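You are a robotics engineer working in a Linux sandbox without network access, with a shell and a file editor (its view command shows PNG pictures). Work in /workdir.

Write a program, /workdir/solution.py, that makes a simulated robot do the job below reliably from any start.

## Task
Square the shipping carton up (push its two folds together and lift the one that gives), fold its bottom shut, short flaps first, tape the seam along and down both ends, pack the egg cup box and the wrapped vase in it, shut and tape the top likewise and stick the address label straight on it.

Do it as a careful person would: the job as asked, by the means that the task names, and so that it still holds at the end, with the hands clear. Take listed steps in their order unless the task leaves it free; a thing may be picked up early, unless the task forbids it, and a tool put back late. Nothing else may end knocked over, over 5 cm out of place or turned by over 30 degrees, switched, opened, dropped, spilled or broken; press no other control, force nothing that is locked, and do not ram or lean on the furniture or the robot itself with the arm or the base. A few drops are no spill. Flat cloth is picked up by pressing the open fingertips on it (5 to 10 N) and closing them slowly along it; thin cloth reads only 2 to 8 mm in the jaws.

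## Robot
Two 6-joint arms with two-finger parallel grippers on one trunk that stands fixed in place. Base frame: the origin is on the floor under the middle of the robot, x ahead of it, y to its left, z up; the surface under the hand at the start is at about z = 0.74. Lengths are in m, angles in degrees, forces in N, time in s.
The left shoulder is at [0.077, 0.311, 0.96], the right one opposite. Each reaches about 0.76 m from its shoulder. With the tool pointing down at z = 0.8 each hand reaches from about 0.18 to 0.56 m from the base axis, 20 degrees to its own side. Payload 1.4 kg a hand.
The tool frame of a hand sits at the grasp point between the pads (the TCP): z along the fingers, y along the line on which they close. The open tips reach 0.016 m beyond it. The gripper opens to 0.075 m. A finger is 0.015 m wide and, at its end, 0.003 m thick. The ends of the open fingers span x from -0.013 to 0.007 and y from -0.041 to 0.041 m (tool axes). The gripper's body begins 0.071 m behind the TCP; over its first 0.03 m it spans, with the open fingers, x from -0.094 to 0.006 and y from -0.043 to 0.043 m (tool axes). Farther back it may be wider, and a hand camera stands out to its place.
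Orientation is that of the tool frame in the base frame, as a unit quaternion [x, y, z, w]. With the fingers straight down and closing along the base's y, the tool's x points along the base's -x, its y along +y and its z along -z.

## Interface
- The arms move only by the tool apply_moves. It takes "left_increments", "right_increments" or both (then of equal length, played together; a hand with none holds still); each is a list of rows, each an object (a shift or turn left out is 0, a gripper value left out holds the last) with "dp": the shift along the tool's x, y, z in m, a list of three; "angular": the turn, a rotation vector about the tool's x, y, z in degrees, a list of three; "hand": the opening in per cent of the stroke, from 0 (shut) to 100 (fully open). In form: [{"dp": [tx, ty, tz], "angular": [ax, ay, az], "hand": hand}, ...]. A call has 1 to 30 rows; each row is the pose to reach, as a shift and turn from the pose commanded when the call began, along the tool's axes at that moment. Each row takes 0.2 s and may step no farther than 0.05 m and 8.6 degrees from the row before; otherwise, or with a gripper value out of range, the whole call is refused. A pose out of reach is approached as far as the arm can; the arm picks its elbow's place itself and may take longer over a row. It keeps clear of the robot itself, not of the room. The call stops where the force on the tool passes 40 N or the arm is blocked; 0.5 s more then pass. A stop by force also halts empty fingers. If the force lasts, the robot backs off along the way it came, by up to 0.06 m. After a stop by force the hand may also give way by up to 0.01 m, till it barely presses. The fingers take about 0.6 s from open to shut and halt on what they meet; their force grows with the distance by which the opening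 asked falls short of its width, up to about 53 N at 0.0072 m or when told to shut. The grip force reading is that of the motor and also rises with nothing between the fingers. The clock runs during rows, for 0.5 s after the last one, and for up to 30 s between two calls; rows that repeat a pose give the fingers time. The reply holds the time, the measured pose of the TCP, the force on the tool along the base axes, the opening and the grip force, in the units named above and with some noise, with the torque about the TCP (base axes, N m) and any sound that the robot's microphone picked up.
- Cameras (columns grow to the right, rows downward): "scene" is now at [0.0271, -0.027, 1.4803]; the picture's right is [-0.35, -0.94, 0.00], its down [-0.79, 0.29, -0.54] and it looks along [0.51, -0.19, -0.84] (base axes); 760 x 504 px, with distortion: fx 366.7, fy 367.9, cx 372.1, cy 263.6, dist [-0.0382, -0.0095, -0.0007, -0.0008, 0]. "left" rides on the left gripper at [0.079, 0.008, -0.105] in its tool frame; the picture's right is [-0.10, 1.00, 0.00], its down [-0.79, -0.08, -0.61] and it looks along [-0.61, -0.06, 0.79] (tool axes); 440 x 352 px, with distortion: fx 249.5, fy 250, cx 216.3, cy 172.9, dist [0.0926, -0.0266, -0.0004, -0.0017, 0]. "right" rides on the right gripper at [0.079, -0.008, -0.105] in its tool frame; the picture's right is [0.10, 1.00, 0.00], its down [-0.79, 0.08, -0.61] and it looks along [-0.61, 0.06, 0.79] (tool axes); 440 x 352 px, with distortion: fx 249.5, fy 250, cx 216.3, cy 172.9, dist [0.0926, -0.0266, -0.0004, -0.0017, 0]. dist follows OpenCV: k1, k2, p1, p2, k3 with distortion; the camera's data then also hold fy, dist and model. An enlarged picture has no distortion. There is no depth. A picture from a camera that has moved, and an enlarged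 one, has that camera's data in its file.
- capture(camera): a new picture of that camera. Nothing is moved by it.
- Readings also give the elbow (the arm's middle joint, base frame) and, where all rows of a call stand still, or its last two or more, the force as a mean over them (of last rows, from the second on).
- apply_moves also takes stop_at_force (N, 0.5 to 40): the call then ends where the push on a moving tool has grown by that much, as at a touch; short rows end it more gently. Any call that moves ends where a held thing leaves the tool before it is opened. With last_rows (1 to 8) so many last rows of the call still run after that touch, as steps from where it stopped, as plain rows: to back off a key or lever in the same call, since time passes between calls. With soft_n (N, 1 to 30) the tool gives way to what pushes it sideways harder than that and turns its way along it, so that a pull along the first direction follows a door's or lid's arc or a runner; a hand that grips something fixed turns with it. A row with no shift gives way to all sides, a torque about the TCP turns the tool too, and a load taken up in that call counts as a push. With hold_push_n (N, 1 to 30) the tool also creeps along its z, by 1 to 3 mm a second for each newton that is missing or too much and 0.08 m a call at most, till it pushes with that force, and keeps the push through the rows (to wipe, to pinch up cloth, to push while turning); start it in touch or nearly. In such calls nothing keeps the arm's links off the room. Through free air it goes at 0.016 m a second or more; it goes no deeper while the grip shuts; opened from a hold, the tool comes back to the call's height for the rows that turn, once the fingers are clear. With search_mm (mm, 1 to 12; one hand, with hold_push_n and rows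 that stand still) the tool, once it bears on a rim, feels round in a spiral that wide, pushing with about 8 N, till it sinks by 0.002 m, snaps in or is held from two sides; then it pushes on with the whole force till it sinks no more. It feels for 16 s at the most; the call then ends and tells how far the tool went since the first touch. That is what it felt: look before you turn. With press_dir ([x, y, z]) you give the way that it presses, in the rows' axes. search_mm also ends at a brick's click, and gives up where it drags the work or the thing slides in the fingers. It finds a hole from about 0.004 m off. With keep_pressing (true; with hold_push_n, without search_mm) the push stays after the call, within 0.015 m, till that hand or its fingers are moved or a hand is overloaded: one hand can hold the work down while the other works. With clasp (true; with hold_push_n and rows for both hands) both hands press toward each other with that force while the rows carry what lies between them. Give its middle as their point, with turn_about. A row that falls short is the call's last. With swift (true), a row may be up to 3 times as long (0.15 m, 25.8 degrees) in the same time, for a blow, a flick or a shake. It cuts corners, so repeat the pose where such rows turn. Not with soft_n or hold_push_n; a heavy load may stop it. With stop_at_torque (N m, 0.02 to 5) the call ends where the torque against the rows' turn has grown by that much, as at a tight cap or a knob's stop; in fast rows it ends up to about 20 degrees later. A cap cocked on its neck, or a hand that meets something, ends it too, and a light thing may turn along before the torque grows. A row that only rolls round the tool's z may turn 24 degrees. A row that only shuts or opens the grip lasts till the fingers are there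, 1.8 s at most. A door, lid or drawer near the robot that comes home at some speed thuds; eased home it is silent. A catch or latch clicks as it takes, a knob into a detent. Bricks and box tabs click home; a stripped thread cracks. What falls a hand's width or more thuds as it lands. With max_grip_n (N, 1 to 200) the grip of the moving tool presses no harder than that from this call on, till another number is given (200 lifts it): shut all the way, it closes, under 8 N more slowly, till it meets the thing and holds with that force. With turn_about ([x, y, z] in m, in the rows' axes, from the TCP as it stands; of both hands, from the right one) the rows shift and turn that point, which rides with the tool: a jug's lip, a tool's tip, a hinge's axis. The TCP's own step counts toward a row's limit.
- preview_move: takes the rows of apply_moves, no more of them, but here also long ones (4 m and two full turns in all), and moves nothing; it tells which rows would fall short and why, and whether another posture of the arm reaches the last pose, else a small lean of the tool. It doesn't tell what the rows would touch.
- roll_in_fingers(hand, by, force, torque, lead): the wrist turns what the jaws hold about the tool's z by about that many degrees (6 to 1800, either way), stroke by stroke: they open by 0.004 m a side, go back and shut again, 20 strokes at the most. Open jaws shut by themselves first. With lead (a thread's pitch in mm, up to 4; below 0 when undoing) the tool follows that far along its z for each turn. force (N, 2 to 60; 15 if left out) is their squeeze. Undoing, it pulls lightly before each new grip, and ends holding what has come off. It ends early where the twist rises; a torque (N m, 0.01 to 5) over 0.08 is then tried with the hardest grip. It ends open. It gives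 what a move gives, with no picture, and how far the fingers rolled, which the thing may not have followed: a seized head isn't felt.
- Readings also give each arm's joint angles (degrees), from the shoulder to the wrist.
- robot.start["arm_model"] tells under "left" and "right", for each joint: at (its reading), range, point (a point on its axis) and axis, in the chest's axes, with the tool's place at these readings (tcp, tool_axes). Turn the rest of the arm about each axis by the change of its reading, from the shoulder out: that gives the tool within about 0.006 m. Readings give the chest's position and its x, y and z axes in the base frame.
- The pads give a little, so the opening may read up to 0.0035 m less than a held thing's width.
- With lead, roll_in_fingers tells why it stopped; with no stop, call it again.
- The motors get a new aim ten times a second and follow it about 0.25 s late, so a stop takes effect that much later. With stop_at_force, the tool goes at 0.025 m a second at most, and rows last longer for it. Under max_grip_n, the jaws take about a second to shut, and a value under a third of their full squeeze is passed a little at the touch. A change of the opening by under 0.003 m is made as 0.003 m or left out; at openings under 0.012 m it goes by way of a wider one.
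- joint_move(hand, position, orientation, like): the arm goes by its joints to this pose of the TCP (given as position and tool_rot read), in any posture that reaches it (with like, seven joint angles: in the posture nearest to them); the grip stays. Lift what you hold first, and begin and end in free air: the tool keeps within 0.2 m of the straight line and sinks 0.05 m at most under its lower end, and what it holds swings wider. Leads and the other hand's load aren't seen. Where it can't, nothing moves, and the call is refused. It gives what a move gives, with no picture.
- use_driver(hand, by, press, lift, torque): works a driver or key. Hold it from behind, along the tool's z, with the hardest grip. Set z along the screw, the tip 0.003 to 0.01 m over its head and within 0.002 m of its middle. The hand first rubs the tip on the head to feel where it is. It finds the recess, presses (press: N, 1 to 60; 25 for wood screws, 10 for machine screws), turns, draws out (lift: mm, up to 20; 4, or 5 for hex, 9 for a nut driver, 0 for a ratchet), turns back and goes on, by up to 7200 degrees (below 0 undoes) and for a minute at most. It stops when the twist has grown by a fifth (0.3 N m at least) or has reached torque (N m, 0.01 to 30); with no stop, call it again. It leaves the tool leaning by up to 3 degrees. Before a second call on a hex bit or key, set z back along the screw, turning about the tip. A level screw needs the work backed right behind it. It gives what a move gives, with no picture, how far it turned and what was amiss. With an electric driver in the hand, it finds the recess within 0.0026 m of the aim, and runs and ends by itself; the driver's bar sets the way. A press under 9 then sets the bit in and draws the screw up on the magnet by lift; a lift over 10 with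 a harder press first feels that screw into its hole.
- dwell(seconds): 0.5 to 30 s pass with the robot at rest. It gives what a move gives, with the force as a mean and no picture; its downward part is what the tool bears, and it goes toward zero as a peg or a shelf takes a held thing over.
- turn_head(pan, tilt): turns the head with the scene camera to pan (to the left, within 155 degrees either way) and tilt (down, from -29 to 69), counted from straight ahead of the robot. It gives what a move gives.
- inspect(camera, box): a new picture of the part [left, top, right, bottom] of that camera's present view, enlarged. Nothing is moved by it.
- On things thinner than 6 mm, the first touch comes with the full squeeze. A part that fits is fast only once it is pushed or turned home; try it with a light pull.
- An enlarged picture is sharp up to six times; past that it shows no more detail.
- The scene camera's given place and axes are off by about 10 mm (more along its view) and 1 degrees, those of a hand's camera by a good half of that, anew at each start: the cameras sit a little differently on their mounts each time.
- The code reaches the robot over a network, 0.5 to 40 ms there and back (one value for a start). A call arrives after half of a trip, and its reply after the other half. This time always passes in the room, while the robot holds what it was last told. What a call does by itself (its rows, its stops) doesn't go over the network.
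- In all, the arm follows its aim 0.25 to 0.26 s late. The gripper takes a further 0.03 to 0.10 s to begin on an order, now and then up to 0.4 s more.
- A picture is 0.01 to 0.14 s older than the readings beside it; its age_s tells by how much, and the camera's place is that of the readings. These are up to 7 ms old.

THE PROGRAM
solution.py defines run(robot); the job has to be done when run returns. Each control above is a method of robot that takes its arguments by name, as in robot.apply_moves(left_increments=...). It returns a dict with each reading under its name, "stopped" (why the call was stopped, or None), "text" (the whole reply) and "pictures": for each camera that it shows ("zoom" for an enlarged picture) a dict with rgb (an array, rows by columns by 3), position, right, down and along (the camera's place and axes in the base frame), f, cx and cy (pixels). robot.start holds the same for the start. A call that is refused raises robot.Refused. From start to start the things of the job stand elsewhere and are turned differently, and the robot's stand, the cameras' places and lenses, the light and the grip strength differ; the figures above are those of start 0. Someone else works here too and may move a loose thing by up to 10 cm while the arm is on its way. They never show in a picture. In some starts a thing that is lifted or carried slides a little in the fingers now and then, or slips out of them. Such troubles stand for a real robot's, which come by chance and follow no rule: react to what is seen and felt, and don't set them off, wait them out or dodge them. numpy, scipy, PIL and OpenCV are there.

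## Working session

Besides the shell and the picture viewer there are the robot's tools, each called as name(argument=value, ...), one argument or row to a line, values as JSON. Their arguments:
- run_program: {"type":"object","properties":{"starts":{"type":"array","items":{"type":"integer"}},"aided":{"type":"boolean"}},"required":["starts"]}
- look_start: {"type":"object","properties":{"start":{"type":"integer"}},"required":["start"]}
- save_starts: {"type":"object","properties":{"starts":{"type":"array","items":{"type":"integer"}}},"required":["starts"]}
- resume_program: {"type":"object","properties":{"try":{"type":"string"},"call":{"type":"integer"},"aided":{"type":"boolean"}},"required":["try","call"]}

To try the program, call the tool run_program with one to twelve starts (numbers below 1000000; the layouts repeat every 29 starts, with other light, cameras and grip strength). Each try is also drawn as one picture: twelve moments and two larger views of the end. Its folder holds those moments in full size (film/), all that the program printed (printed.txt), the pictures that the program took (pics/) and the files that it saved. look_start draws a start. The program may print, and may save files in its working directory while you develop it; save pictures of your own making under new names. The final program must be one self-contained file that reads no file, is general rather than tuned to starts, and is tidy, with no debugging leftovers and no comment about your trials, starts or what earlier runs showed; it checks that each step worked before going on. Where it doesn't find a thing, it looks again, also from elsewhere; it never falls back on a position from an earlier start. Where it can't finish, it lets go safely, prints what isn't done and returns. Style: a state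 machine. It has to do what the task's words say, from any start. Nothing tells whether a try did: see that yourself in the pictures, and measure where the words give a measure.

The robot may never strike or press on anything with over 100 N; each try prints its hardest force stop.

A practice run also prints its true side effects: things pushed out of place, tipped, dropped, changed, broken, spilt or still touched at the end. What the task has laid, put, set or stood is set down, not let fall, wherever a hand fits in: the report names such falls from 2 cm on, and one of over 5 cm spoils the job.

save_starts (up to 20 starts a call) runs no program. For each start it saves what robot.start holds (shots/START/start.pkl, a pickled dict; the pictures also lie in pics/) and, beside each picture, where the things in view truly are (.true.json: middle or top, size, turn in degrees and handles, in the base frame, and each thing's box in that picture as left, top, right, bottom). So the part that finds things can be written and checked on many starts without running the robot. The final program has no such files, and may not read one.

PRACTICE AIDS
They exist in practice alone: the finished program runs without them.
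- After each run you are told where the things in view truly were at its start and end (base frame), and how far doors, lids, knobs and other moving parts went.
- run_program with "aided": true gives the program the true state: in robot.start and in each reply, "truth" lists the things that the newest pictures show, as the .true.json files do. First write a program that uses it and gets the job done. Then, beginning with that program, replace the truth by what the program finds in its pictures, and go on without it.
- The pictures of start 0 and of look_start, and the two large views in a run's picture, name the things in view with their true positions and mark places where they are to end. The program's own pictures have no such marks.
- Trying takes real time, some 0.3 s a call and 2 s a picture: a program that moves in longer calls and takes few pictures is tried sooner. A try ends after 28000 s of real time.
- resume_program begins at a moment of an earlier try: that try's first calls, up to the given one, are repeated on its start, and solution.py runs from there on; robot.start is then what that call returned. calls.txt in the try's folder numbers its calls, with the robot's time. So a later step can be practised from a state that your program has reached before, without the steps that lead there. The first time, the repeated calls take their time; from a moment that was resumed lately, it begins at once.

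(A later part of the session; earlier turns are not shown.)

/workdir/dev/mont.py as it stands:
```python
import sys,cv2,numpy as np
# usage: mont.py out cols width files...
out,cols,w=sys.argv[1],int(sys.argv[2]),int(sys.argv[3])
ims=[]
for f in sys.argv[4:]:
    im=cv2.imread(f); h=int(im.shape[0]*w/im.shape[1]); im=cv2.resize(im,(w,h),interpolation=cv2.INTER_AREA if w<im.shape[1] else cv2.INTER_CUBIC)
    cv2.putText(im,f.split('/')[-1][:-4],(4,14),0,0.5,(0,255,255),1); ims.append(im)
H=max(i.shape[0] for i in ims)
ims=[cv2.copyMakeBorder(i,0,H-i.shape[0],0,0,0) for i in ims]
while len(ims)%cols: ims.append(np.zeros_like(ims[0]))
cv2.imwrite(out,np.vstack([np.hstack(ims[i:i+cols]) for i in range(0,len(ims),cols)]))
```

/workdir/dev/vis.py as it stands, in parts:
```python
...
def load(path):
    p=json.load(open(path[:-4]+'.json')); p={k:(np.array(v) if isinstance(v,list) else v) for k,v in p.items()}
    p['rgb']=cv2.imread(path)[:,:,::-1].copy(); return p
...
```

View /workdir/runs/116_start0/film.png

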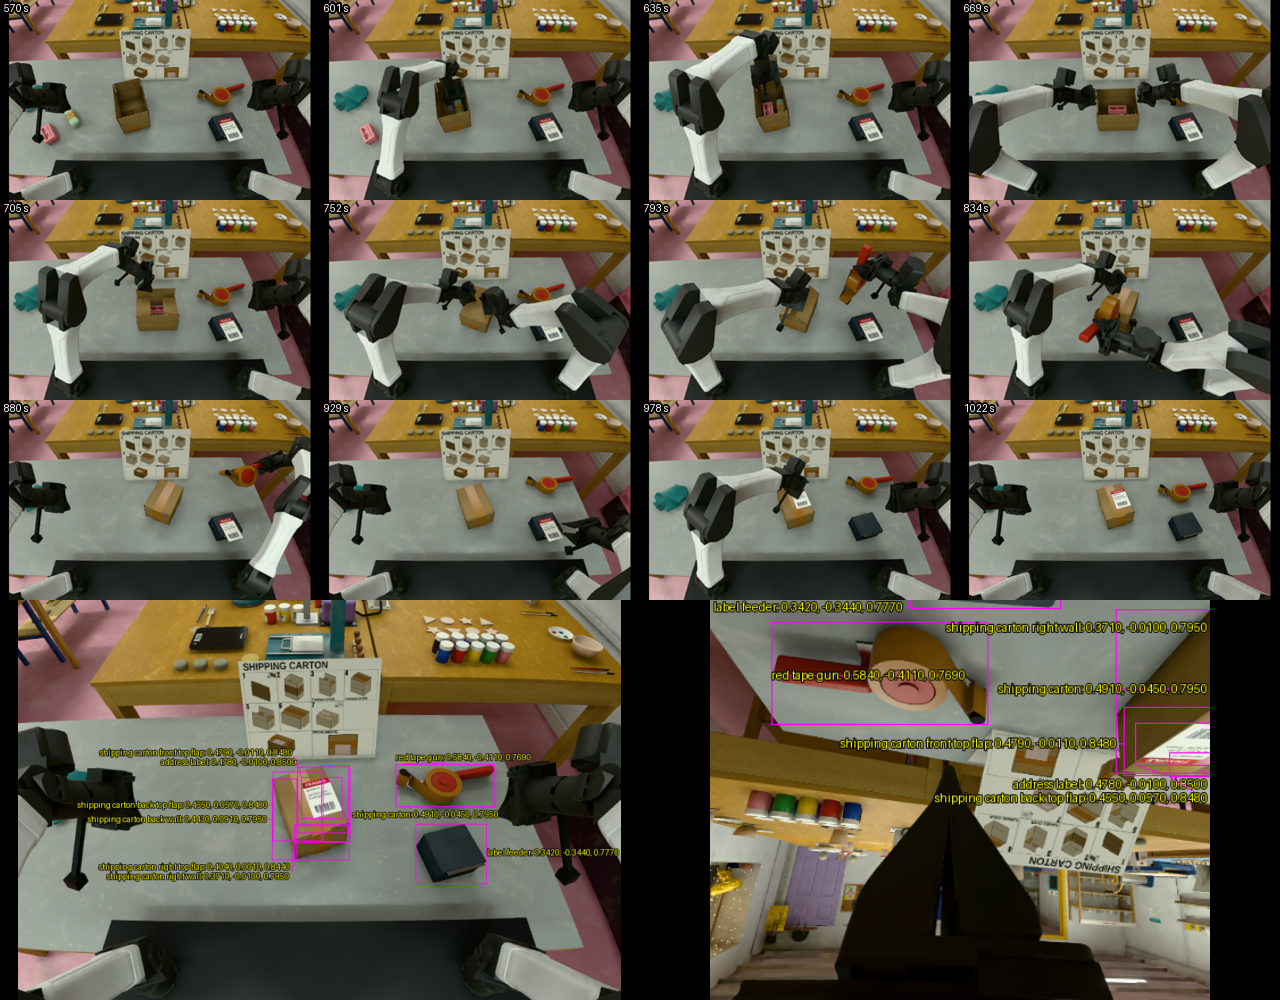

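```bash
cd /workdir; grep -n -A6 "^651\|^652\|^#* *652\b" runs/116_start0/texts.txt | cut -c1-420 | head -30; sed 's/bb=90 //; s/fb=90 //; s/lb=89 //; s/rb=89 //; s/bt=90 ft=90 lt=[0-9]* lw=89 rt=[0-9]*//' runs/116_start0/trace.txt | awk '/== TAKE_LABEL2/{p=1} p' | cut -c1-200 | tail -n +12; python3 dev/mont.py tmp/c.png 4 400 runs/116_start0/s6[356]*.png runs/116_start0/s7[0-9][0-9]_peel*19[56][019].png  runs/116_start0/s7*lay_labe*.png runs/116_start0/s802*.png
```

```text
28:652 right hand out of reach, approached as far as the arm can: row 2 (row 2: the arm would meet the other arm; short by 0.01 m and 2.0 degrees)
29-658 heard: snap
30-672 right hand out of reach, approached as far as the arm can: row 2 (row 2: the arm is stretched; short by 0.004 m and 0.0 degrees)
694 swing:1613 | l [0.424,0.087,0.799] d[3,-4,4] r1 F[0,4,0] w0.0 | r [0.48,-0.053,0.796] d[2,-2,1] r1 F[0,-4,1] w0.0
695 swing:1614 | l [0.408,0.112,0.793] d[-4,-2,-2] r1 F[1,-1,-1] w0.0 | r [0.49,-0.073,0.799] d[2,1,4] r1 F[-3,0,0] w0.0
696 swing:1616 | l [0.408,0.136,0.901] d[5,-1,6] r2 F[0,0,-2] w0.0 | r [0.504,-0.099,0.906] d[6,-2,11] r4 F[0,1,-1] w0.0
697 swing:1617 | l [0.328,0.36,0.997] d[-2,0,-3] r0 F[0,0,-1] w0.0 | r [0.328,-0.363,1.005] d[-2,-3,5] r4 F[1,0,1] w0.0
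698 find_box ([0.464, 0.021], 19) skew -0 flaps [90.0, 90.0, 85.0, 85.0] err [-3.0, -1.0] -0.6  front [0.49, -0.046, 0.795] -161/90
699 take_label:2302 | r [0.205,-0.562,0.992] d[-5,-2,-8] r2 F[-2,0,-2] w0.0
701 measure_label ([0.31, -0.352], 13) err [-7.0, -1.0] -1.0
701 find_label ([0.31, -0.352], 13) err [-7.0, -1.0] -1.0
702 take_label:2304 | r [0.328,-0.362,1.005] d[-2,-2,5] r3 F[1,0,1] w0.0
703 peel_label:1955 | r [0.257,-0.367,0.904] d[3,-3,-1] r3 F[1,-1,0] w42.1 ::  front [0.49, -0.046, 0.795] -161/90 addre [0.317, -0.351, 0.815] -76/0
705 peel_label:1956 | r [0.238,-0.369,0.83] d[5,0,-5] r2 F[1,1,2] w42.1 ::  front [0.49, -0.046, 0.795] -161/90 addre [0.317, -0.351, 0.815] -76/0
707 peel_label:1957 | r [0.25,-0.368,0.852] d[3,-2,2] r2 F[0,0,-2] w42.1 ::  front [0.49, -0.046, 0.795] -161/90 addre [0.317, -0.351, 0.815] -76/0
709 peel_label:1957 | r [0.247,-0.366,0.851] d[-1,0,1] r1 F[-1,2,0] w42.1 ::  front [0.49, -0.046, 0.795] -161/90 addre [0.317, -0.351, 0.815] -76/0
711 peel_label:1958 | r [0.234,-0.368,0.808] d[0,1,-2] r1 F[-1,0,1] w42.1 ::  front [0.49, -0.046, 0.795] -161/90 addre [0.317, -0.351, 0.815] -76/0
713 peel_label:1958 | r [0.256,-0.367,0.812] d[1,-3,2] r1 F[-1,0,1] w42.1 ::  front [0.49, -0.046, 0.795] -161/90 addre [0.317, -0.351, 0.815] -76/0
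715 peel_label:1959 | r [0.27,-0.364,0.825] d[2,-3,0] r1 F[0,0,1] w42.1 ::  front [0.49, -0.046, 0.795] -161/90 addre [0.317, -0.351, 0.815] -76/0
717 peel_label:1959 | r [0.269,-0.362,0.824] d[1,-1,-1] r0 F[0,0,0] w42.1 ::  front [0.49, -0.046, 0.795] -161/90 addre [0.317, -0.351, 0.815] -76/0
719 peel_label:1960 | r [0.256,-0.366,0.828] d[1,-2,3] r1 F[-1,0,-1] w42.1 ::  front [0.49, -0.046, 0.795] -161/90 addre [0.317, -0.351, 0.819] -76/0
721 peel_label:1960 | r [0.257,-0.364,0.837] d[-3,-1,1] r0 F[-2,0,-1] w42.1 ::  front [0.49, -0.046, 0.795] -161/90 addre [0.318, -0.35, 0.822] -76/0
723 peel_label:1960 | r [0.259,-0.363,0.838] d[-6,-1,-4] r2 F[-4,-2,0] w42.4 ::  front [0.49, -0.046, 0.795] -161/90 addre [0.318, -0.35, 0.823] -76/0
725 peel_label:1961 | r [0.266,-0.357,0.84] d[1,5,-2] r1 F[0,1,1] w12.5 ::  front [0.49, -0.046, 0.795] -161/90 addre [0.319, -0.35, 0.824] -76/0
728 peel_label:1964 | r [0.313,-0.345,0.871] d[-4,5,2] r1 F[0,0,-1] w0.3 ::  front [0.49, -0.046, 0.795] -161/90 addre [0.33, -0.351, 0.857] -77/47
730 peel_label:1965 | r [0.286,-0.351,0.962] d[-6,5,3] r1 F[0,0,-1] w0.3 ::  front [0.49, -0.046, 0.795] -161/90 addre [0.321, -0.352, 0.912] -77/57
== STICK_LABEL2 733
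734 lay_label:1977 | r [0.457,0.002,0.966] d[-16,-1,1] r3 F[-2,-2,-1] w0.3 ::  front [0.49, -0.046, 0.795] -161/90 addre [0.47, -0.008, 0.948] -71/47
736 lay_label:1978 | r [0.474,0.001,0.915] d[1,-3,-2] r1 F[0,0,2] w0.3 ::  front [0.49, -0.046, 0.795] -161/90 addre [0.485, -0.009, 0.896] -72/49
738 lay_label:1979 | r [0.445,-0.007,0.942] d[3,0,2] r1 F[0,0,0] w0.3 ::  front [0.49, -0.046, 0.795] -161/90 addre [0.488, -0.006, 0.901] -72/47
740 lay_label:1979 | r [0.443,-0.006,0.941] d[1,0,1] r1 F[1,0,0] w0.3 ::  front [0.49, -0.046, 0.795] -161/90 addre [0.486, -0.005, 0.899] -72/47
742 lay_label:1980 | r [0.473,0.003,0.9] d[0,-1,-5] r0 F[1,0,1] w0.3 ::  front [0.49, -0.046, 0.795] -161/90 addre [0.488, -0.005, 0.887] -72/41
744 lay_label:1980 | r [0.466,-0.003,0.887] d[5,-2,0] r1 F[1,0,0] w0.3 ::  front [0.49, -0.046, 0.795] -161/90 addre [0.487, -0.011, 0.88] -73/32
746 lay_label:1980 | r [0.457,-0.003,0.867] d[2,0,0] r0 F[0,0,2] w0.3 ::  front [0.49, -0.046, 0.795] -161/90 addre [0.481, -0.01, 0.87] -72/19
748 lay_label:1980 | r [0.455,-0.004,0.851] d[3,0,3] r0 F[-2,-2,3] w0.3 ::  front [0.491, -0.045, 0.795] -161/90 addre [0.48, -0.01, 0.862] -72/2
750 press_on:1997 | l [0.327,0.361,1.016] d[-3,1,1] r1 F[-1,0,-2] w0.0
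751 press_on:1998 | l [0.498,0.018,0.875] d[-5,4,-6] r1 F[-3,2,0] w0.0
752 press_on:1999 | l [0.498,0.019,0.896] d[2,0,2] r1 F[-2,2,0] w0.0
753 press_on:2000 | l [0.504,0.013,0.857] d[0,0,6] r1 F[-1,1,9] w0.0
754 lay_label:1983 | r [0.434,-0.008,0.863] d[1,1,1] r1 F[0,0,-1] w24.1 ::  front [0.491, -0.045, 0.795] -161/90 addre [0.48, -0.009, 0.86] -73/0
756 lay_label:1985 | r [0.396,-0.023,0.885] d[1,0,0] r0 F[2,0,0] w24.1 ::  front [0.491, -0.045, 0.795] -161/90 addre [0.478, -0.01, 0.851] -73/0
758 lay_label:1986 | r [0.375,-0.026,0.978] d[-1,3,12] r3 F[0,0,-1] w24.1 ::  front [0.491, -0.045, 0.795] -161/90 addre [0.478, -0.01, 0.851] -73/0
760 lay_label:1988 | r [0.328,-0.363,1.003] d[-2,-3,3] r3 F[1,0,-1] w24.1 ::  front [0.491, -0.045, 0.795] -161/90 addre [0.478, -0.01, 0.851] -73/0
762 press_on:1997 | l [0.495,0.02,0.873] d[-1,1,-7] r1 F[-1,0,0] w0.0
763 press_on:1998 | l [0.468,0.001,0.876] d[-2,-1,-5] r1 F[2,-1,0] w0.0
764 press_on:1999 | l [0.46,0.01,0.889] d[-2,2,-5] r1 F[2,-2,0] w0.0
765 press_on:1999 | l [0.46,0.01,0.89] d[-3,2,-4] r1 F[0,0,-1] w0.0
766 press_on:1999 | l [0.463,0.008,0.895] d[0,0,1] r0 F[0,-1,-2] w0.0
767 press_on:2000 | l [0.469,0.003,0.857] d[-1,1,6] r0 F[-2,1,11] w0.0
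768 press_on:1997 | l [0.463,0.008,0.878] d[0,0,-1] r0 F[0,0,-1] w0.0
769 press_on:1998 | l [0.438,-0.013,0.889] d[5,-3,8] r2 F[1,-2,1] w0.0
770 press_on:1999 | l [0.425,-0.004,0.897] d[0,1,3] r1 F[0,0,0] w0.0
771 press_on:1999 | l [0.424,-0.004,0.896] d[-1,1,2] r0 F[0,0,1] w0.0
772 press_on:2000 | l [0.43,-0.009,0.857] d[-2,1,6] r0 F[-2,2,13] w0.0
773 lay_label:1991 | l [0.429,-0.008,0.918] d[4,-3,4] r1 F[0,-1,-1] w0.0 ::  front [0.491, -0.045, 0.795] -161/90 addre [0.478, -0.01, 0.85] -73/0
775 lay_label:1992 | l [0.327,0.359,1.002] d[-3,-1,2] r1 F[1,0,0] w0.0 ::  front [0.491, -0.045, 0.795] -161/90 addre [0.478, -0.01, 0.85] -73/0
777 measure_label ([0.476, -0.012], 16) err [-2.0, -2.0] -0.5
== TIDY2 779
780 look_at_gun:2207 | r [0.207,-0.561,0.991] d[-3,-1,-9] r2 F[-1,1,0] w24.1
782 measure_gun ([0.62, -0.439], -81) 
782 find_gun ([0.62, -0.439], -81) err [-12.0, -1.0] -1.3
783 look_at_gun:2209 | r [0.328,-0.364,1.006] d[-2,-4,6] r4 F[1,-1,0] w24.1
784 drag_gun:1698 | r [0.611,-0.438,0.887] d[-3,-6,13] r2 F[-4,0,-1] w0.0
785 drag_gun:1699 | r [0.642,-0.445,0.829] d[0,-6,15] r2 F[-3,1,-1] w0.0
786 drag_gun:1700 | r [0.641,-0.44,0.837] d[7,-3,10] r2 F[-4,0,0] w0.0
787 drag_gun:1700 | r [0.635,-0.436,0.83] d[2,1,3] r0 F[-1,1,0] w0.0
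788 drag_gun:1700 | r [0.634,-0.437,0.828] d[1,0,1] r0 F[0,0,1] w0.0
789 drag_gun:1701 | r [0.65,-0.44,0.794] d[-3,1,0] r1 F[-5,1,10] w0.0
790 drag_gun:1702 | r [0.622,-0.413,0.793] d[3,-2,-1] r1 F[2,-3,9] w0.0
791 drag_gun:1702 | r [0.584,-0.379,0.792] d[-1,2,-2] r1 F[4,-2,7] w0.0
792 drag_gun:1702 | r [0.584,-0.379,0.792] d[-1,2,-2] r1 F[2,-2,7] w0.0
793 drag_gun:1703 | r [0.586,-0.38,0.793] d[1,1,-1] r0 F[-1,1,6] w0.0
794 drag_gun:1705 | r [0.554,-0.374,0.889] d[8,-3,15] r4 F[2,0,0] w0.0
795 drag_gun:1706 | r [0.33,-0.362,1.004] d[0,-2,4] r4 F[1,0,0] w0.0
== TIDY2 797
798 look_at_gun:2207 | r [0.208,-0.56,0.992] d[-2,0,-8] r2 F[-1,1,0] w0.0
800 measure_gun ([0.559, -0.379], -79) 
800 find_gun ([0.559, -0.379], -79) err [-10.0, -0.0] -1.2
801 look_at_gun:2209 | r [0.326,-0.361,1.004] d[-4,-1,4] r3 F[1,-1,0] w0.0
```

View /workdir/tmp/c.png

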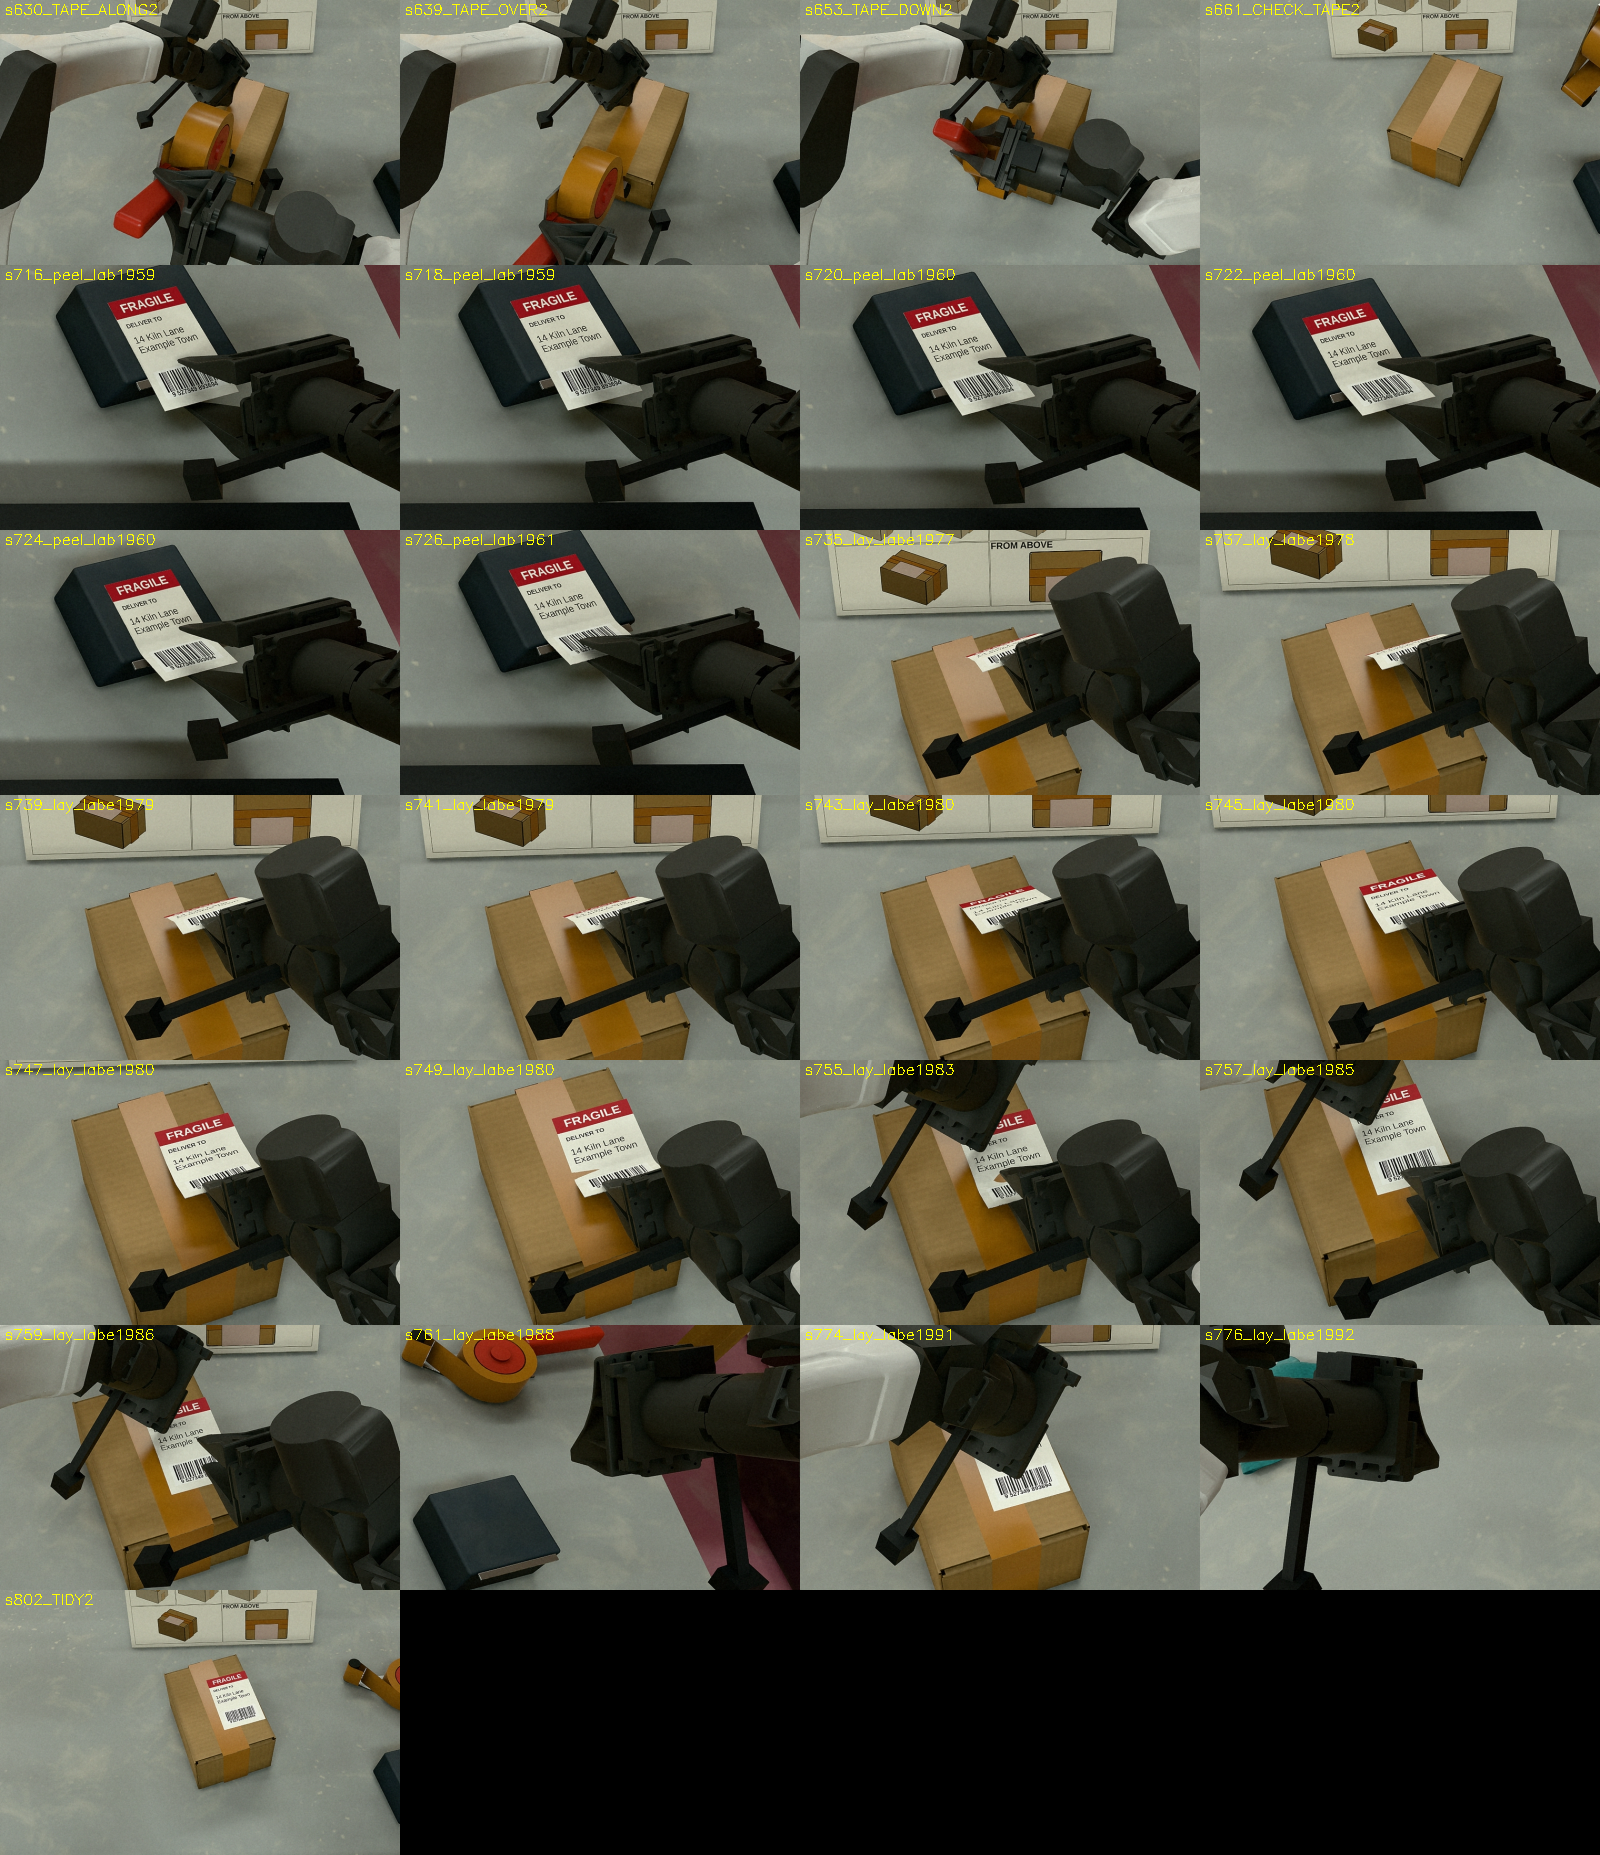

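```bash
cd /workdir; cat dev/src/70_tape.py
```

```text
# ------------------------------------------------------------------------------- skills: taping

def lower_tip(width):
    return np.array([0, -width / 2, 0.016])


def at_handle(gun, tilt):
    """The open hand across the gun's handle, its lower fingertip down by the table."""
    point = gun.at(HeldGun.OUT, 0.016 + 0.014 * sin(tilt), 0.013 - 0.014 * cos(tilt))
    return Goal(point, frame(sin(tilt) * gun.ey - cos(tilt) * Z, x=-gun.ex), OPEN, at=lower_tip(OPEN))


def handle_tilt(arm, gun, room=5):
    """The least tilt at which the hand reaches the handle, or None.

    Up to 35 degrees, the handle turns flat in the jaws when it is lifted.
    """
    for tilt in range(31, 36):
        goal = at_handle(gun, tilt)
        if arm.room(goal.point, goal.axes, goal.at) >= room:
            return tilt
    return None


def pull_within_reach(arm, gun):
    """The shift and turn of the gun that bring its handle within reach."""
    way = unit((arm.base - gun.point) * (1, 1, 0))
    for far in np.arange(0.02, 0.075, 0.01):
        turn = np.clip(wrap(yaw_of(way) + 85 - gun.yaw), -280 * far, 0)
        if handle_tilt(arm, Gun(*(gun.point + far * way)[:2], gun.yaw + turn), room=20):
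            break
    return far * way, turn


def drag_gun(rig, gun, shift, turn):
    """Press a fingertip on the roll and slide the gun; pressed off its middle, it turns as it goes."""
    arm, way = rig.right, unit(shift)
    shift = shift + 0.01 * way
    aside = np.clip(turn / (7000 * norm(shift)), -0.04, 0.04) * np.cross(way, Z)
    outward = unit((gun.point - arm.base) * (1, 1, 0))
    lead = shift if way @ outward > 0 else 0
    goal = arm.first_in_reach([Goal(gun.at(0.004, 0, Gun.TOP) + aside + along * way + lead,
                                    aim(yaw_of(outward), pitch, 90), at=TIP)
                               for along in (-0.022, 0.022, 0.032) for pitch in range(55, 19, -5)], room=4)

    def tip(part, up=0.0, press=0.0, pull=0.0):
        point = goal.point - lead + part * shift + up * (Z - outward / 2)
        return {arm: Goal(point, goal.axes, 0, pull * way - press * Z, TIP)}

    rig.fly(tip(0, 0.08))
    rig.move(tip(0, 0.02))
    rig.settle(arm)
    rig.move(tip(0), tip(0, 0, 7), speed=0.04)
    rig.track(*[tip(part, 0, 7, 3.3) for part in (0.5, 1, 1)], speed=0.04, bearing=True)
    rig.move(tip(1, 0, 7))
    rig.relax()
    rig.move(tip(1), tip(1, 0.08), speed=0.08)
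    rig.rest(arm)


def leave_handle(rig, gun):
    arm = rig.right
    point = arm.aimed(lower_tip(0.04)) + 0.002 * Z
    rig.move(*[{arm: Goal(point, width=width, at=lower_tip(width))} for width in (0.045, 0.055, 0.065, OPEN)],
             speed=0.03, max_grip_n=200)
    rig.move(*[{arm: Goal(arm.aimed() - back * gun.ey + up * Z)}
               for back, up in ((0.02, 0.012), (0.05, 0.085), (0.13, 0.18))], speed=0.1)
    rig.rest(arm)


def lift_gun(rig, eyes, gun, tilt):
    arm, goal = rig.right, at_handle(gun, tilt)

    def short_of(back, up):
        return {arm: Goal(goal.point - back * gun.ey + up * Z, goal.axes, OPEN, at=goal.at)}

    rig.fly({arm: Goal([0.5, -0.38, 0.98], aim(0, 45), OPEN)}, short_of(0.055, 0.09))
    seen = eyes.measure_gun(gun, eyes.picture(arm))
    if not seen or not seen.near(gun, 0.025, 10):
        raise Trouble("the tape gun is no longer there")
    rig.move(short_of(0.025, 0.022), speed=0.1)
    rig.settle(arm)
    rig.track(short_of(0.02, 0.004), short_of(0.01, 0.001), short_of(0, 0), tries=2, within=0.003, speed=0.04)
    rig.move(*[{arm: Goal(goal.point, width=width, push=-3 * Z, at=lower_tip(width))}
               for width in (0.066, 0.057, 0.048, 0.042)], speed=0.02)
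    rig.jaws(arm, 0)
    if not 0.016 < arm.width < 0.048:
        leave_handle(rig, gun)
        raise Trouble("the fingers missed the tape gun's handle")
    start = arm.aimed()
    arm.carry(3.7, np.array([0.085, -0.018, 0.005]), Goal([0.5, -0.25, 1.05], aim(40, 0)))
    rig.go(arm, start + 0.07 * Z - 0.025 * gun.ey, speed=0.06)
    if arm.width > 0.03:
        rig.go(arm, start + 0.004 * Z, speed=0.04)
        arm.carry()
        leave_handle(rig, gun)
        raise Trouble("the tape gun's handle does not turn flat in the jaws")
    rig.go(arm, start + 0.15 * Z - 0.07 * gun.ey, speed=0.08)
    rig.rest(arm)


def on_edge(held, place, tilt, angle):
    """The pose of the hand, tilted by `tilt`, when the gun stands by `angle` on the edge of its roll."""
    handle = held.axes.T @ -held.origin + (0, Gun.RADIUS, Gun.MIDDLE)
    return (place.at(0, -Gun.RADIUS) + rot(place.ex, angle) @ rot(Z, place.yaw) @ handle,
            rot(place.ex, tilt) @ rot(Z, place.yaw) @ held.axes.T)


def laying_tilt(arm, held, place):
    """The least tilt at which the hand can lay the gun here and open, or None."""
    for tilt in range(31, 47, 3):
        point, axes = on_edge(held, place, tilt, 0)
        if arm.room(point + 0.02 * place.ey, axes) >= 6:
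            return tilt
    return None


def lay_gun(rig, held, place, tilt):
    """Stand the gun on the edge of its roll, let it sink onto its side and let go."""
    arm = rig.right

    def tilted(angle, up=0.0, back=0.0, **more):
        point, axes = on_edge(held, place, tilt, angle)
        return {arm: Goal(point - back * place.ey + up * Z, axes, **more)}

    rig.relax()
    rig.fly({arm: Goal([0.45, -0.3, 1.08], aim(30, 0))}, tilted(tilt, 0.1, 0.03))
    rig.settle(arm)
    rig.move(tilted(tilt, 0.035), speed=0.06)
    rig.settle(arm)
    rig.move(tilted(tilt, 0.012), speed=0.03)
    arm.carry()
    arm.relax()
    rig.move(tilted(tilt, 0.005, push=Z), speed=0.03)
    rig.jaws(arm, 0, force=6)
    rig.move(tilted(tilt / 2, push=0.5 * Z), tilted(0), speed=0.03)
    leave_handle(rig, place)


class Taping:
    """Rolls tape up the carton's far end, along the seam and down the near end, feeling for the edges.

    The left hand holds the long flaps down, first ahead of the roller and then behind it.
    Each stage goes on from where the roller is, so that it can be taken up again after a stop.
    """

    RADIUS, START = 0.0125, -0.048

    def __init__(self, rig, box, held):
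        self.rig, self.box, self.held = rig, box, held
        self.holding, self.top, self.whole = 0, None, True

    def roller(self, along, up, lean=0, ahead=0.0, down=0.0):
        """The roller's axle along the seam and above it, the gun leaning ahead and pushing.

        Down the near end the hand also pitches, which keeps the wrist off its stop.
        """
        box, pitch = self.box, np.interp(up, (-0.075, -0.02), (6, 0)) * (along < 0)
        return {self.rig.right: Goal(box.at(along, 0, box.high + 0.001 + up),
                                     aim(box.yaw + 90, pitch, -lean) @ self.held.swing.T,
                                     push=-ahead * box.ex - down * Z, at=self.held.roller)}

    def where(self):
        offset = self.rig.right.at(self.held.roller) - self.box.at(up=self.box.high + 0.001)
        return offset @ self.box.ex, offset[2]

    def roll(self, *legs, speed=0.03):
        self.rig.track(*legs, speed=speed, turn=20, bearing=True)

    def lay(self, pose, steps, rips):
        """Roll through the steps after the first, and over all again if too little tape is heard to unroll."""
        self.rig.heard("rip")
        for way in (steps[1:], [*steps[::-1], *steps[1:]]):
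            self.roll(*[pose(step) for step in way], speed=0.04)
            rips -= self.rig.heard("rip")
            if rips <= 0:
                return
        self.whole = False

    def hold(self, along, across, axes, width, force):
        rig, arm, point = self.rig, self.rig.left, self.box.at(along, across, self.box.high + 0.003)
        rig.go(arm, point + 0.075 * Z, axes, width, at=TIP)
        rig.track({arm: Goal(point + 0.04 * Z, at=TIP)})
        rig.settle(arm)
        self.holding = force
        rig.move({arm: Goal(point + 0.015 * Z, at=TIP)}, {arm: Goal(point, push=-force * Z, at=TIP)}, speed=0.04)

    def hold_again(self):
        self.holding *= 0.8
        self.rig.go(self.rig.left, push=-self.holding * Z, at=TIP)

    def unhold(self):
        arm, self.holding = self.rig.left, 0
        self.rig.move({arm: Goal(at=TIP)}, {arm: Goal(arm.aimed() + 0.04 * Z)})
        arm.relax()

    def approach(self):
        self.hold(-0.05, 0, aim(self.box.yaw, 56), 0.045, 14)
        self.rig.move(self.roller(0.155, 0.04), by_joints=True)
        self.rig.settle(self.rig.right)

    def find_the_end(self):
        rig, wall = self.rig, LONG / 2 + 0.003 + self.RADIUS
        rig.track(self.roller(wall + 0.03, self.START), speed=0.08)
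        rig.settle(rig.right)
        rig.move(self.roller(wall, self.START), self.roller(wall, self.START, 0, 4), speed=0.03)
        self.roll(self.roller(self.where()[0], self.START, 0, 4.5))
        if abs(self.where()[0] - wall) > 0.025:
            raise Trouble("the roller does not find the carton's end")

    def up_the_end(self):
        wall, start = self.where()
        for up in (up for up in (-0.036, -0.024, *np.arange(-0.012, 0.05, 0.005)) if up > start):
            self.roll(self.roller(wall, up, 0, 4.5))
            if self.where()[0] < wall - 0.008:
                break
        along, up = wall - 0.033, max(self.where()[1], self.RADIUS)
        self.rig.right.relax()
        self.rig.move(self.roller(along, up), speed=0.05)
        self.rig.settle(self.rig.right, within=0.006)
        self.rig.move(self.roller(along, up, 0, 0, 3), self.roller(along, up, 0, 0, 7), speed=0.03)

    def along_the_seam(self):
        def pose(along):
            return self.roller(along, up, np.interp(along, (-0.083, 0.015), (50, 0)), 0, 7)

        box, axes, (start, up) = self.box, aim(self.box.yaw - 40, 48), self.where()
        if start > 0.04:
            self.lay(pose, (start + 0.008, 0.06, 0.037, 0.015), 1)
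        self.unhold()
        self.rig.go(self.rig.left, box.at(0.02, 0.2, box.high + 0.06), axes, 0, at=TIP)
        if start > -0.05:
            self.lay(pose, (0.03, -0.01, -0.035, -0.06, -0.083), 3)
        self.hold(0.04, 0.02, axes, 0, 12)

    def over_the_edge(self):
        rig = self.rig
        edge, top = self.where()
        rig.move(self.roller(edge, top, 55, 0, 4))
        for along in np.arange(edge - 0.006, -0.16, -0.006):
            self.roll(self.roller(along, top, 55, 0, 4))
            if self.where()[1] < top - 0.009:
                break
        along = self.where()[0] - 0.003
        rig.move(self.roller(along, top - 0.02, 55, 0, 2), self.roller(along, top - 0.028, 55, -1, 1),
                 self.roller(along, top - 0.028, 55, -4.5), speed=0.03)
        if self.where()[1] > top - 0.02:
            raise Trouble("the roller does not get over the carton's edge")
        self.top = top - self.RADIUS

    def down_the_end(self):
        """Roll down the near end, and lean the gun back till its blade takes the tape."""
        rig, along = self.rig, self.where()[0]
        self.lay(lambda depth: self.roller(along, self.top - depth, 56, -5),
                 (0.008, 0.016, 0.03, 0.044, 0.058, 0.072), 1)
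        (along, up), bias = self.where(), rig.right.bias
        rig.heard("snap")
        for lean in (50, 44, 38, 32, 25, 18):
            self.roll(self.roller(along, up, lean, -5))
            if rig.heard("snap"):
                break
        rig.right.bias = bias
        rig.move(self.roller(along, up, lean), self.roller(along - 0.04, up + 0.01, lean), speed=0.04)

    def lift_off(self):
        rig = self.rig
        self.unhold()
        rig.go(rig.left, rig.left.aimed() + 0.15 * Y + 0.04 * Z)
        rig.rest(rig.left)
        rig.move(self.roller(self.where()[0], 0.06, 20), speed=0.1)
        rig.rest(rig.right)
```

```bash
cd /workdir; python3 - <<'E'
import pickle,cv2
f=open('/workdir/runs/116_start0/log.state','rb')
while True:
    try: name,n,r=pickle.load(f)
    except EOFError: break
    if n in(644,652,653,658,672) and isinstance(r,dict): print(n,name,str(r.get('text'))[:600].replace('\n',' | '),'\n')
E
grep -n "^ *65[0-3]" runs/116_start0/calls.txt | head; sed -n 1,30p dev/harness.py; ls runs/00[1-9]*/ | head -30
```

```text
644 apply_moves None 

652 apply_moves None 

653 inspect None 

658 apply_moves None 

672 apply_moves None 

650:650 858.4 s apply_moves
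651:651 860.0 s apply_moves
652:652 860.9 s apply_moves
653:653 860.9 s inspect
import re, pickle, json, numpy as np, cv2, os, glob
np.set_printoptions(precision=3,suppress=True,linewidth=170)
class Proxy:
    "counts calls, keeps the newest truth, records replies"
    def __init__(s,robot,n=0):
        s.r=robot; s.n=n; s.truth={}; s.start=robot.start; s.Refused=robot.Refused; s.replay=getattr(robot,'replay',0) is True
        s.log=open('log.state','wb') if not s.replay else None; s.seen=set(); s.texts=open('texts.txt','w',buffering=1) if not s.replay else None; s.take('start',robot.start)
    def take(s,name,r):
        for t in r.get('truth') or []: s.truth[t['name']]=t
        for line in r.get('text','').splitlines():
            if 'leant' in line or 'out of reach' in line: print('  !',s.n,line[:200])
            if 'heard' in line and line.replace('rip','').strip(' ,')[-1]!=':': print('  ~',s.n,line[:120])
        if name in('apply_moves','joint_move') and not s.replay:
            for line in r.get('text','').splitlines():
                key=re.sub(r'[-0-9.,\[\] ]+','#',line)
                if key not in s.seen: s.seen.add(key); print(s.n,line[:300],file=s.texts)
        if s.log:
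            k={a:b for a,b in r.items() if a not in('text','arm_model')}
            k['pictures']={c:dict(p,rgb=p['rgb'][::40,::40].copy(),shape=p['rgb'].shape) for c,p in (r.get('pictures') or {}).items()}
            pickle.dump((name,s.n,k),s.log); s.log.flush()
        s.last=r; return r
    def __getattr__(s,name):
        def f(**k):
            s.n+=1
            return s.take(name,getattr(s.r,name)(**k))
        return f
def replies(folder):
    f=open(folder+'/log.state','rb'); out=[]; files=sorted(glob.glob(folder+'/pics/*_zoom.png'),key=lambda n:int(os.path.basename(n).split('_')[0]))
    while True:
        try: name,n,r=pickle.load(f)
runs/003_start0/:
film
film.png
pics
printed.txt
solution.py

runs/004_start0/:
calls.txt
film
film.png
pics
printed.txt
solution.py

runs/005_start0/:
calls.txt
film
film.png
pics
printed.txt
solution.py

runs/006_start1/:
calls.txt
film
film.png
pics
printed.txt
solution.py
```

```bash
cd /workdir; python3 - <<'E'
import glob,cv2,numpy as np
im=cv2.imread('runs/116_start0/s802_TIDY2.png'); print(im.shape)
a=cv2.resize(im[0:330,230:620],None,fx=2.2,fy=2.2,interpolation=cv2.INTER_CUBIC)
cv2.imwrite('tmp/c.png',a)
E
ls runs/00[3-9]*/pics | head -60 | tr '\n' ' '; grep -n "^6[45][0-9]\b" runs/116_start0/printed.txt | head; python3 - <<'E'
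import pickle,numpy as np
np.set_printoptions(precision=1,suppress=True,linewidth=170)
f=open('/workdir/runs/116_start0/log.state','rb')
while True:
    try: name,n,r=pickle.load(f)
    except EOFError: break
    if 640<n<660 and name=='apply_moves': print(n,r['time_s'],np.array(r['right_joint angles']),r.get('heard'),[k for k in r if 'left' not in k and 'right' not in k] if n==652 else '')
E
```

```text
(505, 760, 3)
runs/003_start0/pics: 000_left.json 000_left.png 000_right.json 000_right.png 000_scene.json 000_scene.png  runs/004_start0/pics: 000_left.json 000_left.png 000_right.json 000_right.png 000_scene.json 000_scene.png 004_scene.json 004_scene.png 005_zoom.json 005_zoom.png 006_zoom.json 006_zoom.png 007_zoom.json 007_zoom.png 008_zoom.json 008_zoom.png 009_zoom.json 009_zoom.png 010_zoom.json 010_zoom.png 011_zoom.json 011_zoom.png 012_zoom.json 012_zoom.png  runs/005_start0/pics: 000_left.json 000_left.png 000_right.json 000_right.png 000_scene.json 000_scene.png 003_scene.json 003_scene.png 004_zoom.json 004_zoom.png 005_zoom.json 005_zoom.png 006_zoom.json 006_zoom.png 009_right.json 009_right.png 014_right.json 014_right.png 018_right.json 018_right.png  runs/006_start1/pics: 000_left.json 000_left.png 000_right.json 641 847.6 [ 73.1  16.8   0.  153.3 -77.4  91.9 -56.1] rip 
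642 848.6 [ 72.8  19.7   0.  152.7 -79.3  90.9 -56.3] None 
643 849.5 [ 72.7  22.7   0.  151.4 -79.2  90.5 -56.5] rip 
644 850.4 [ 72.8  26.3   0.  150.6 -79.2  90.6 -56.3] snap, rip 
645 851.4 [ 72.4  29.6   0.  149.8 -81.4  90.6 -55.3] None 
646 852.7 [ 68.9  25.6   0.  149.6 -78.4  88.2 -49.7] None 
647 854.2 [ 64.8  20.3   0.  149.4 -72.8  83.4 -44.2] None 
648 855.6 [ 61.6  17.9   0.  148.1 -71.   79.7 -40.1] None 
649 856.9 [ 56.6  14.9   0.  146.6 -68.5  75.4 -33.3] None 
650 858.4 [ 52.3  13.9   0.  144.2 -66.2  71.  -25.4] None 
651 860.0 [ 47.8  14.1   0.  141.3 -64.6  66.3 -17.2] None 
652 860.9 [ 47.6  14.1   0.  141.4 -64.9  65.7 -16.8] None ['stopped', 'time_s', 'chest position', 'chest axes', 'head pan, tilt', 'truth', 'pictures']
655 863.5 [ 45.9  14.3   0.  141.4 -63.2  67.1 -19.1] None 
656 865.2 [ 45.9  14.3   0.  141.3 -63.2  67.1 -19.1] None 
657 867.4 [ 45.9  14.3   0.  141.3 -63.2  67.1 -19.1] None 
658 869.5 [ 37.4  -2.6   0.  130.7 -37.8  59.7 -20.9] snap 
659 871.9 [-12.6  11.2   0.  122.  -39.1  40.   -2.8] None 
```

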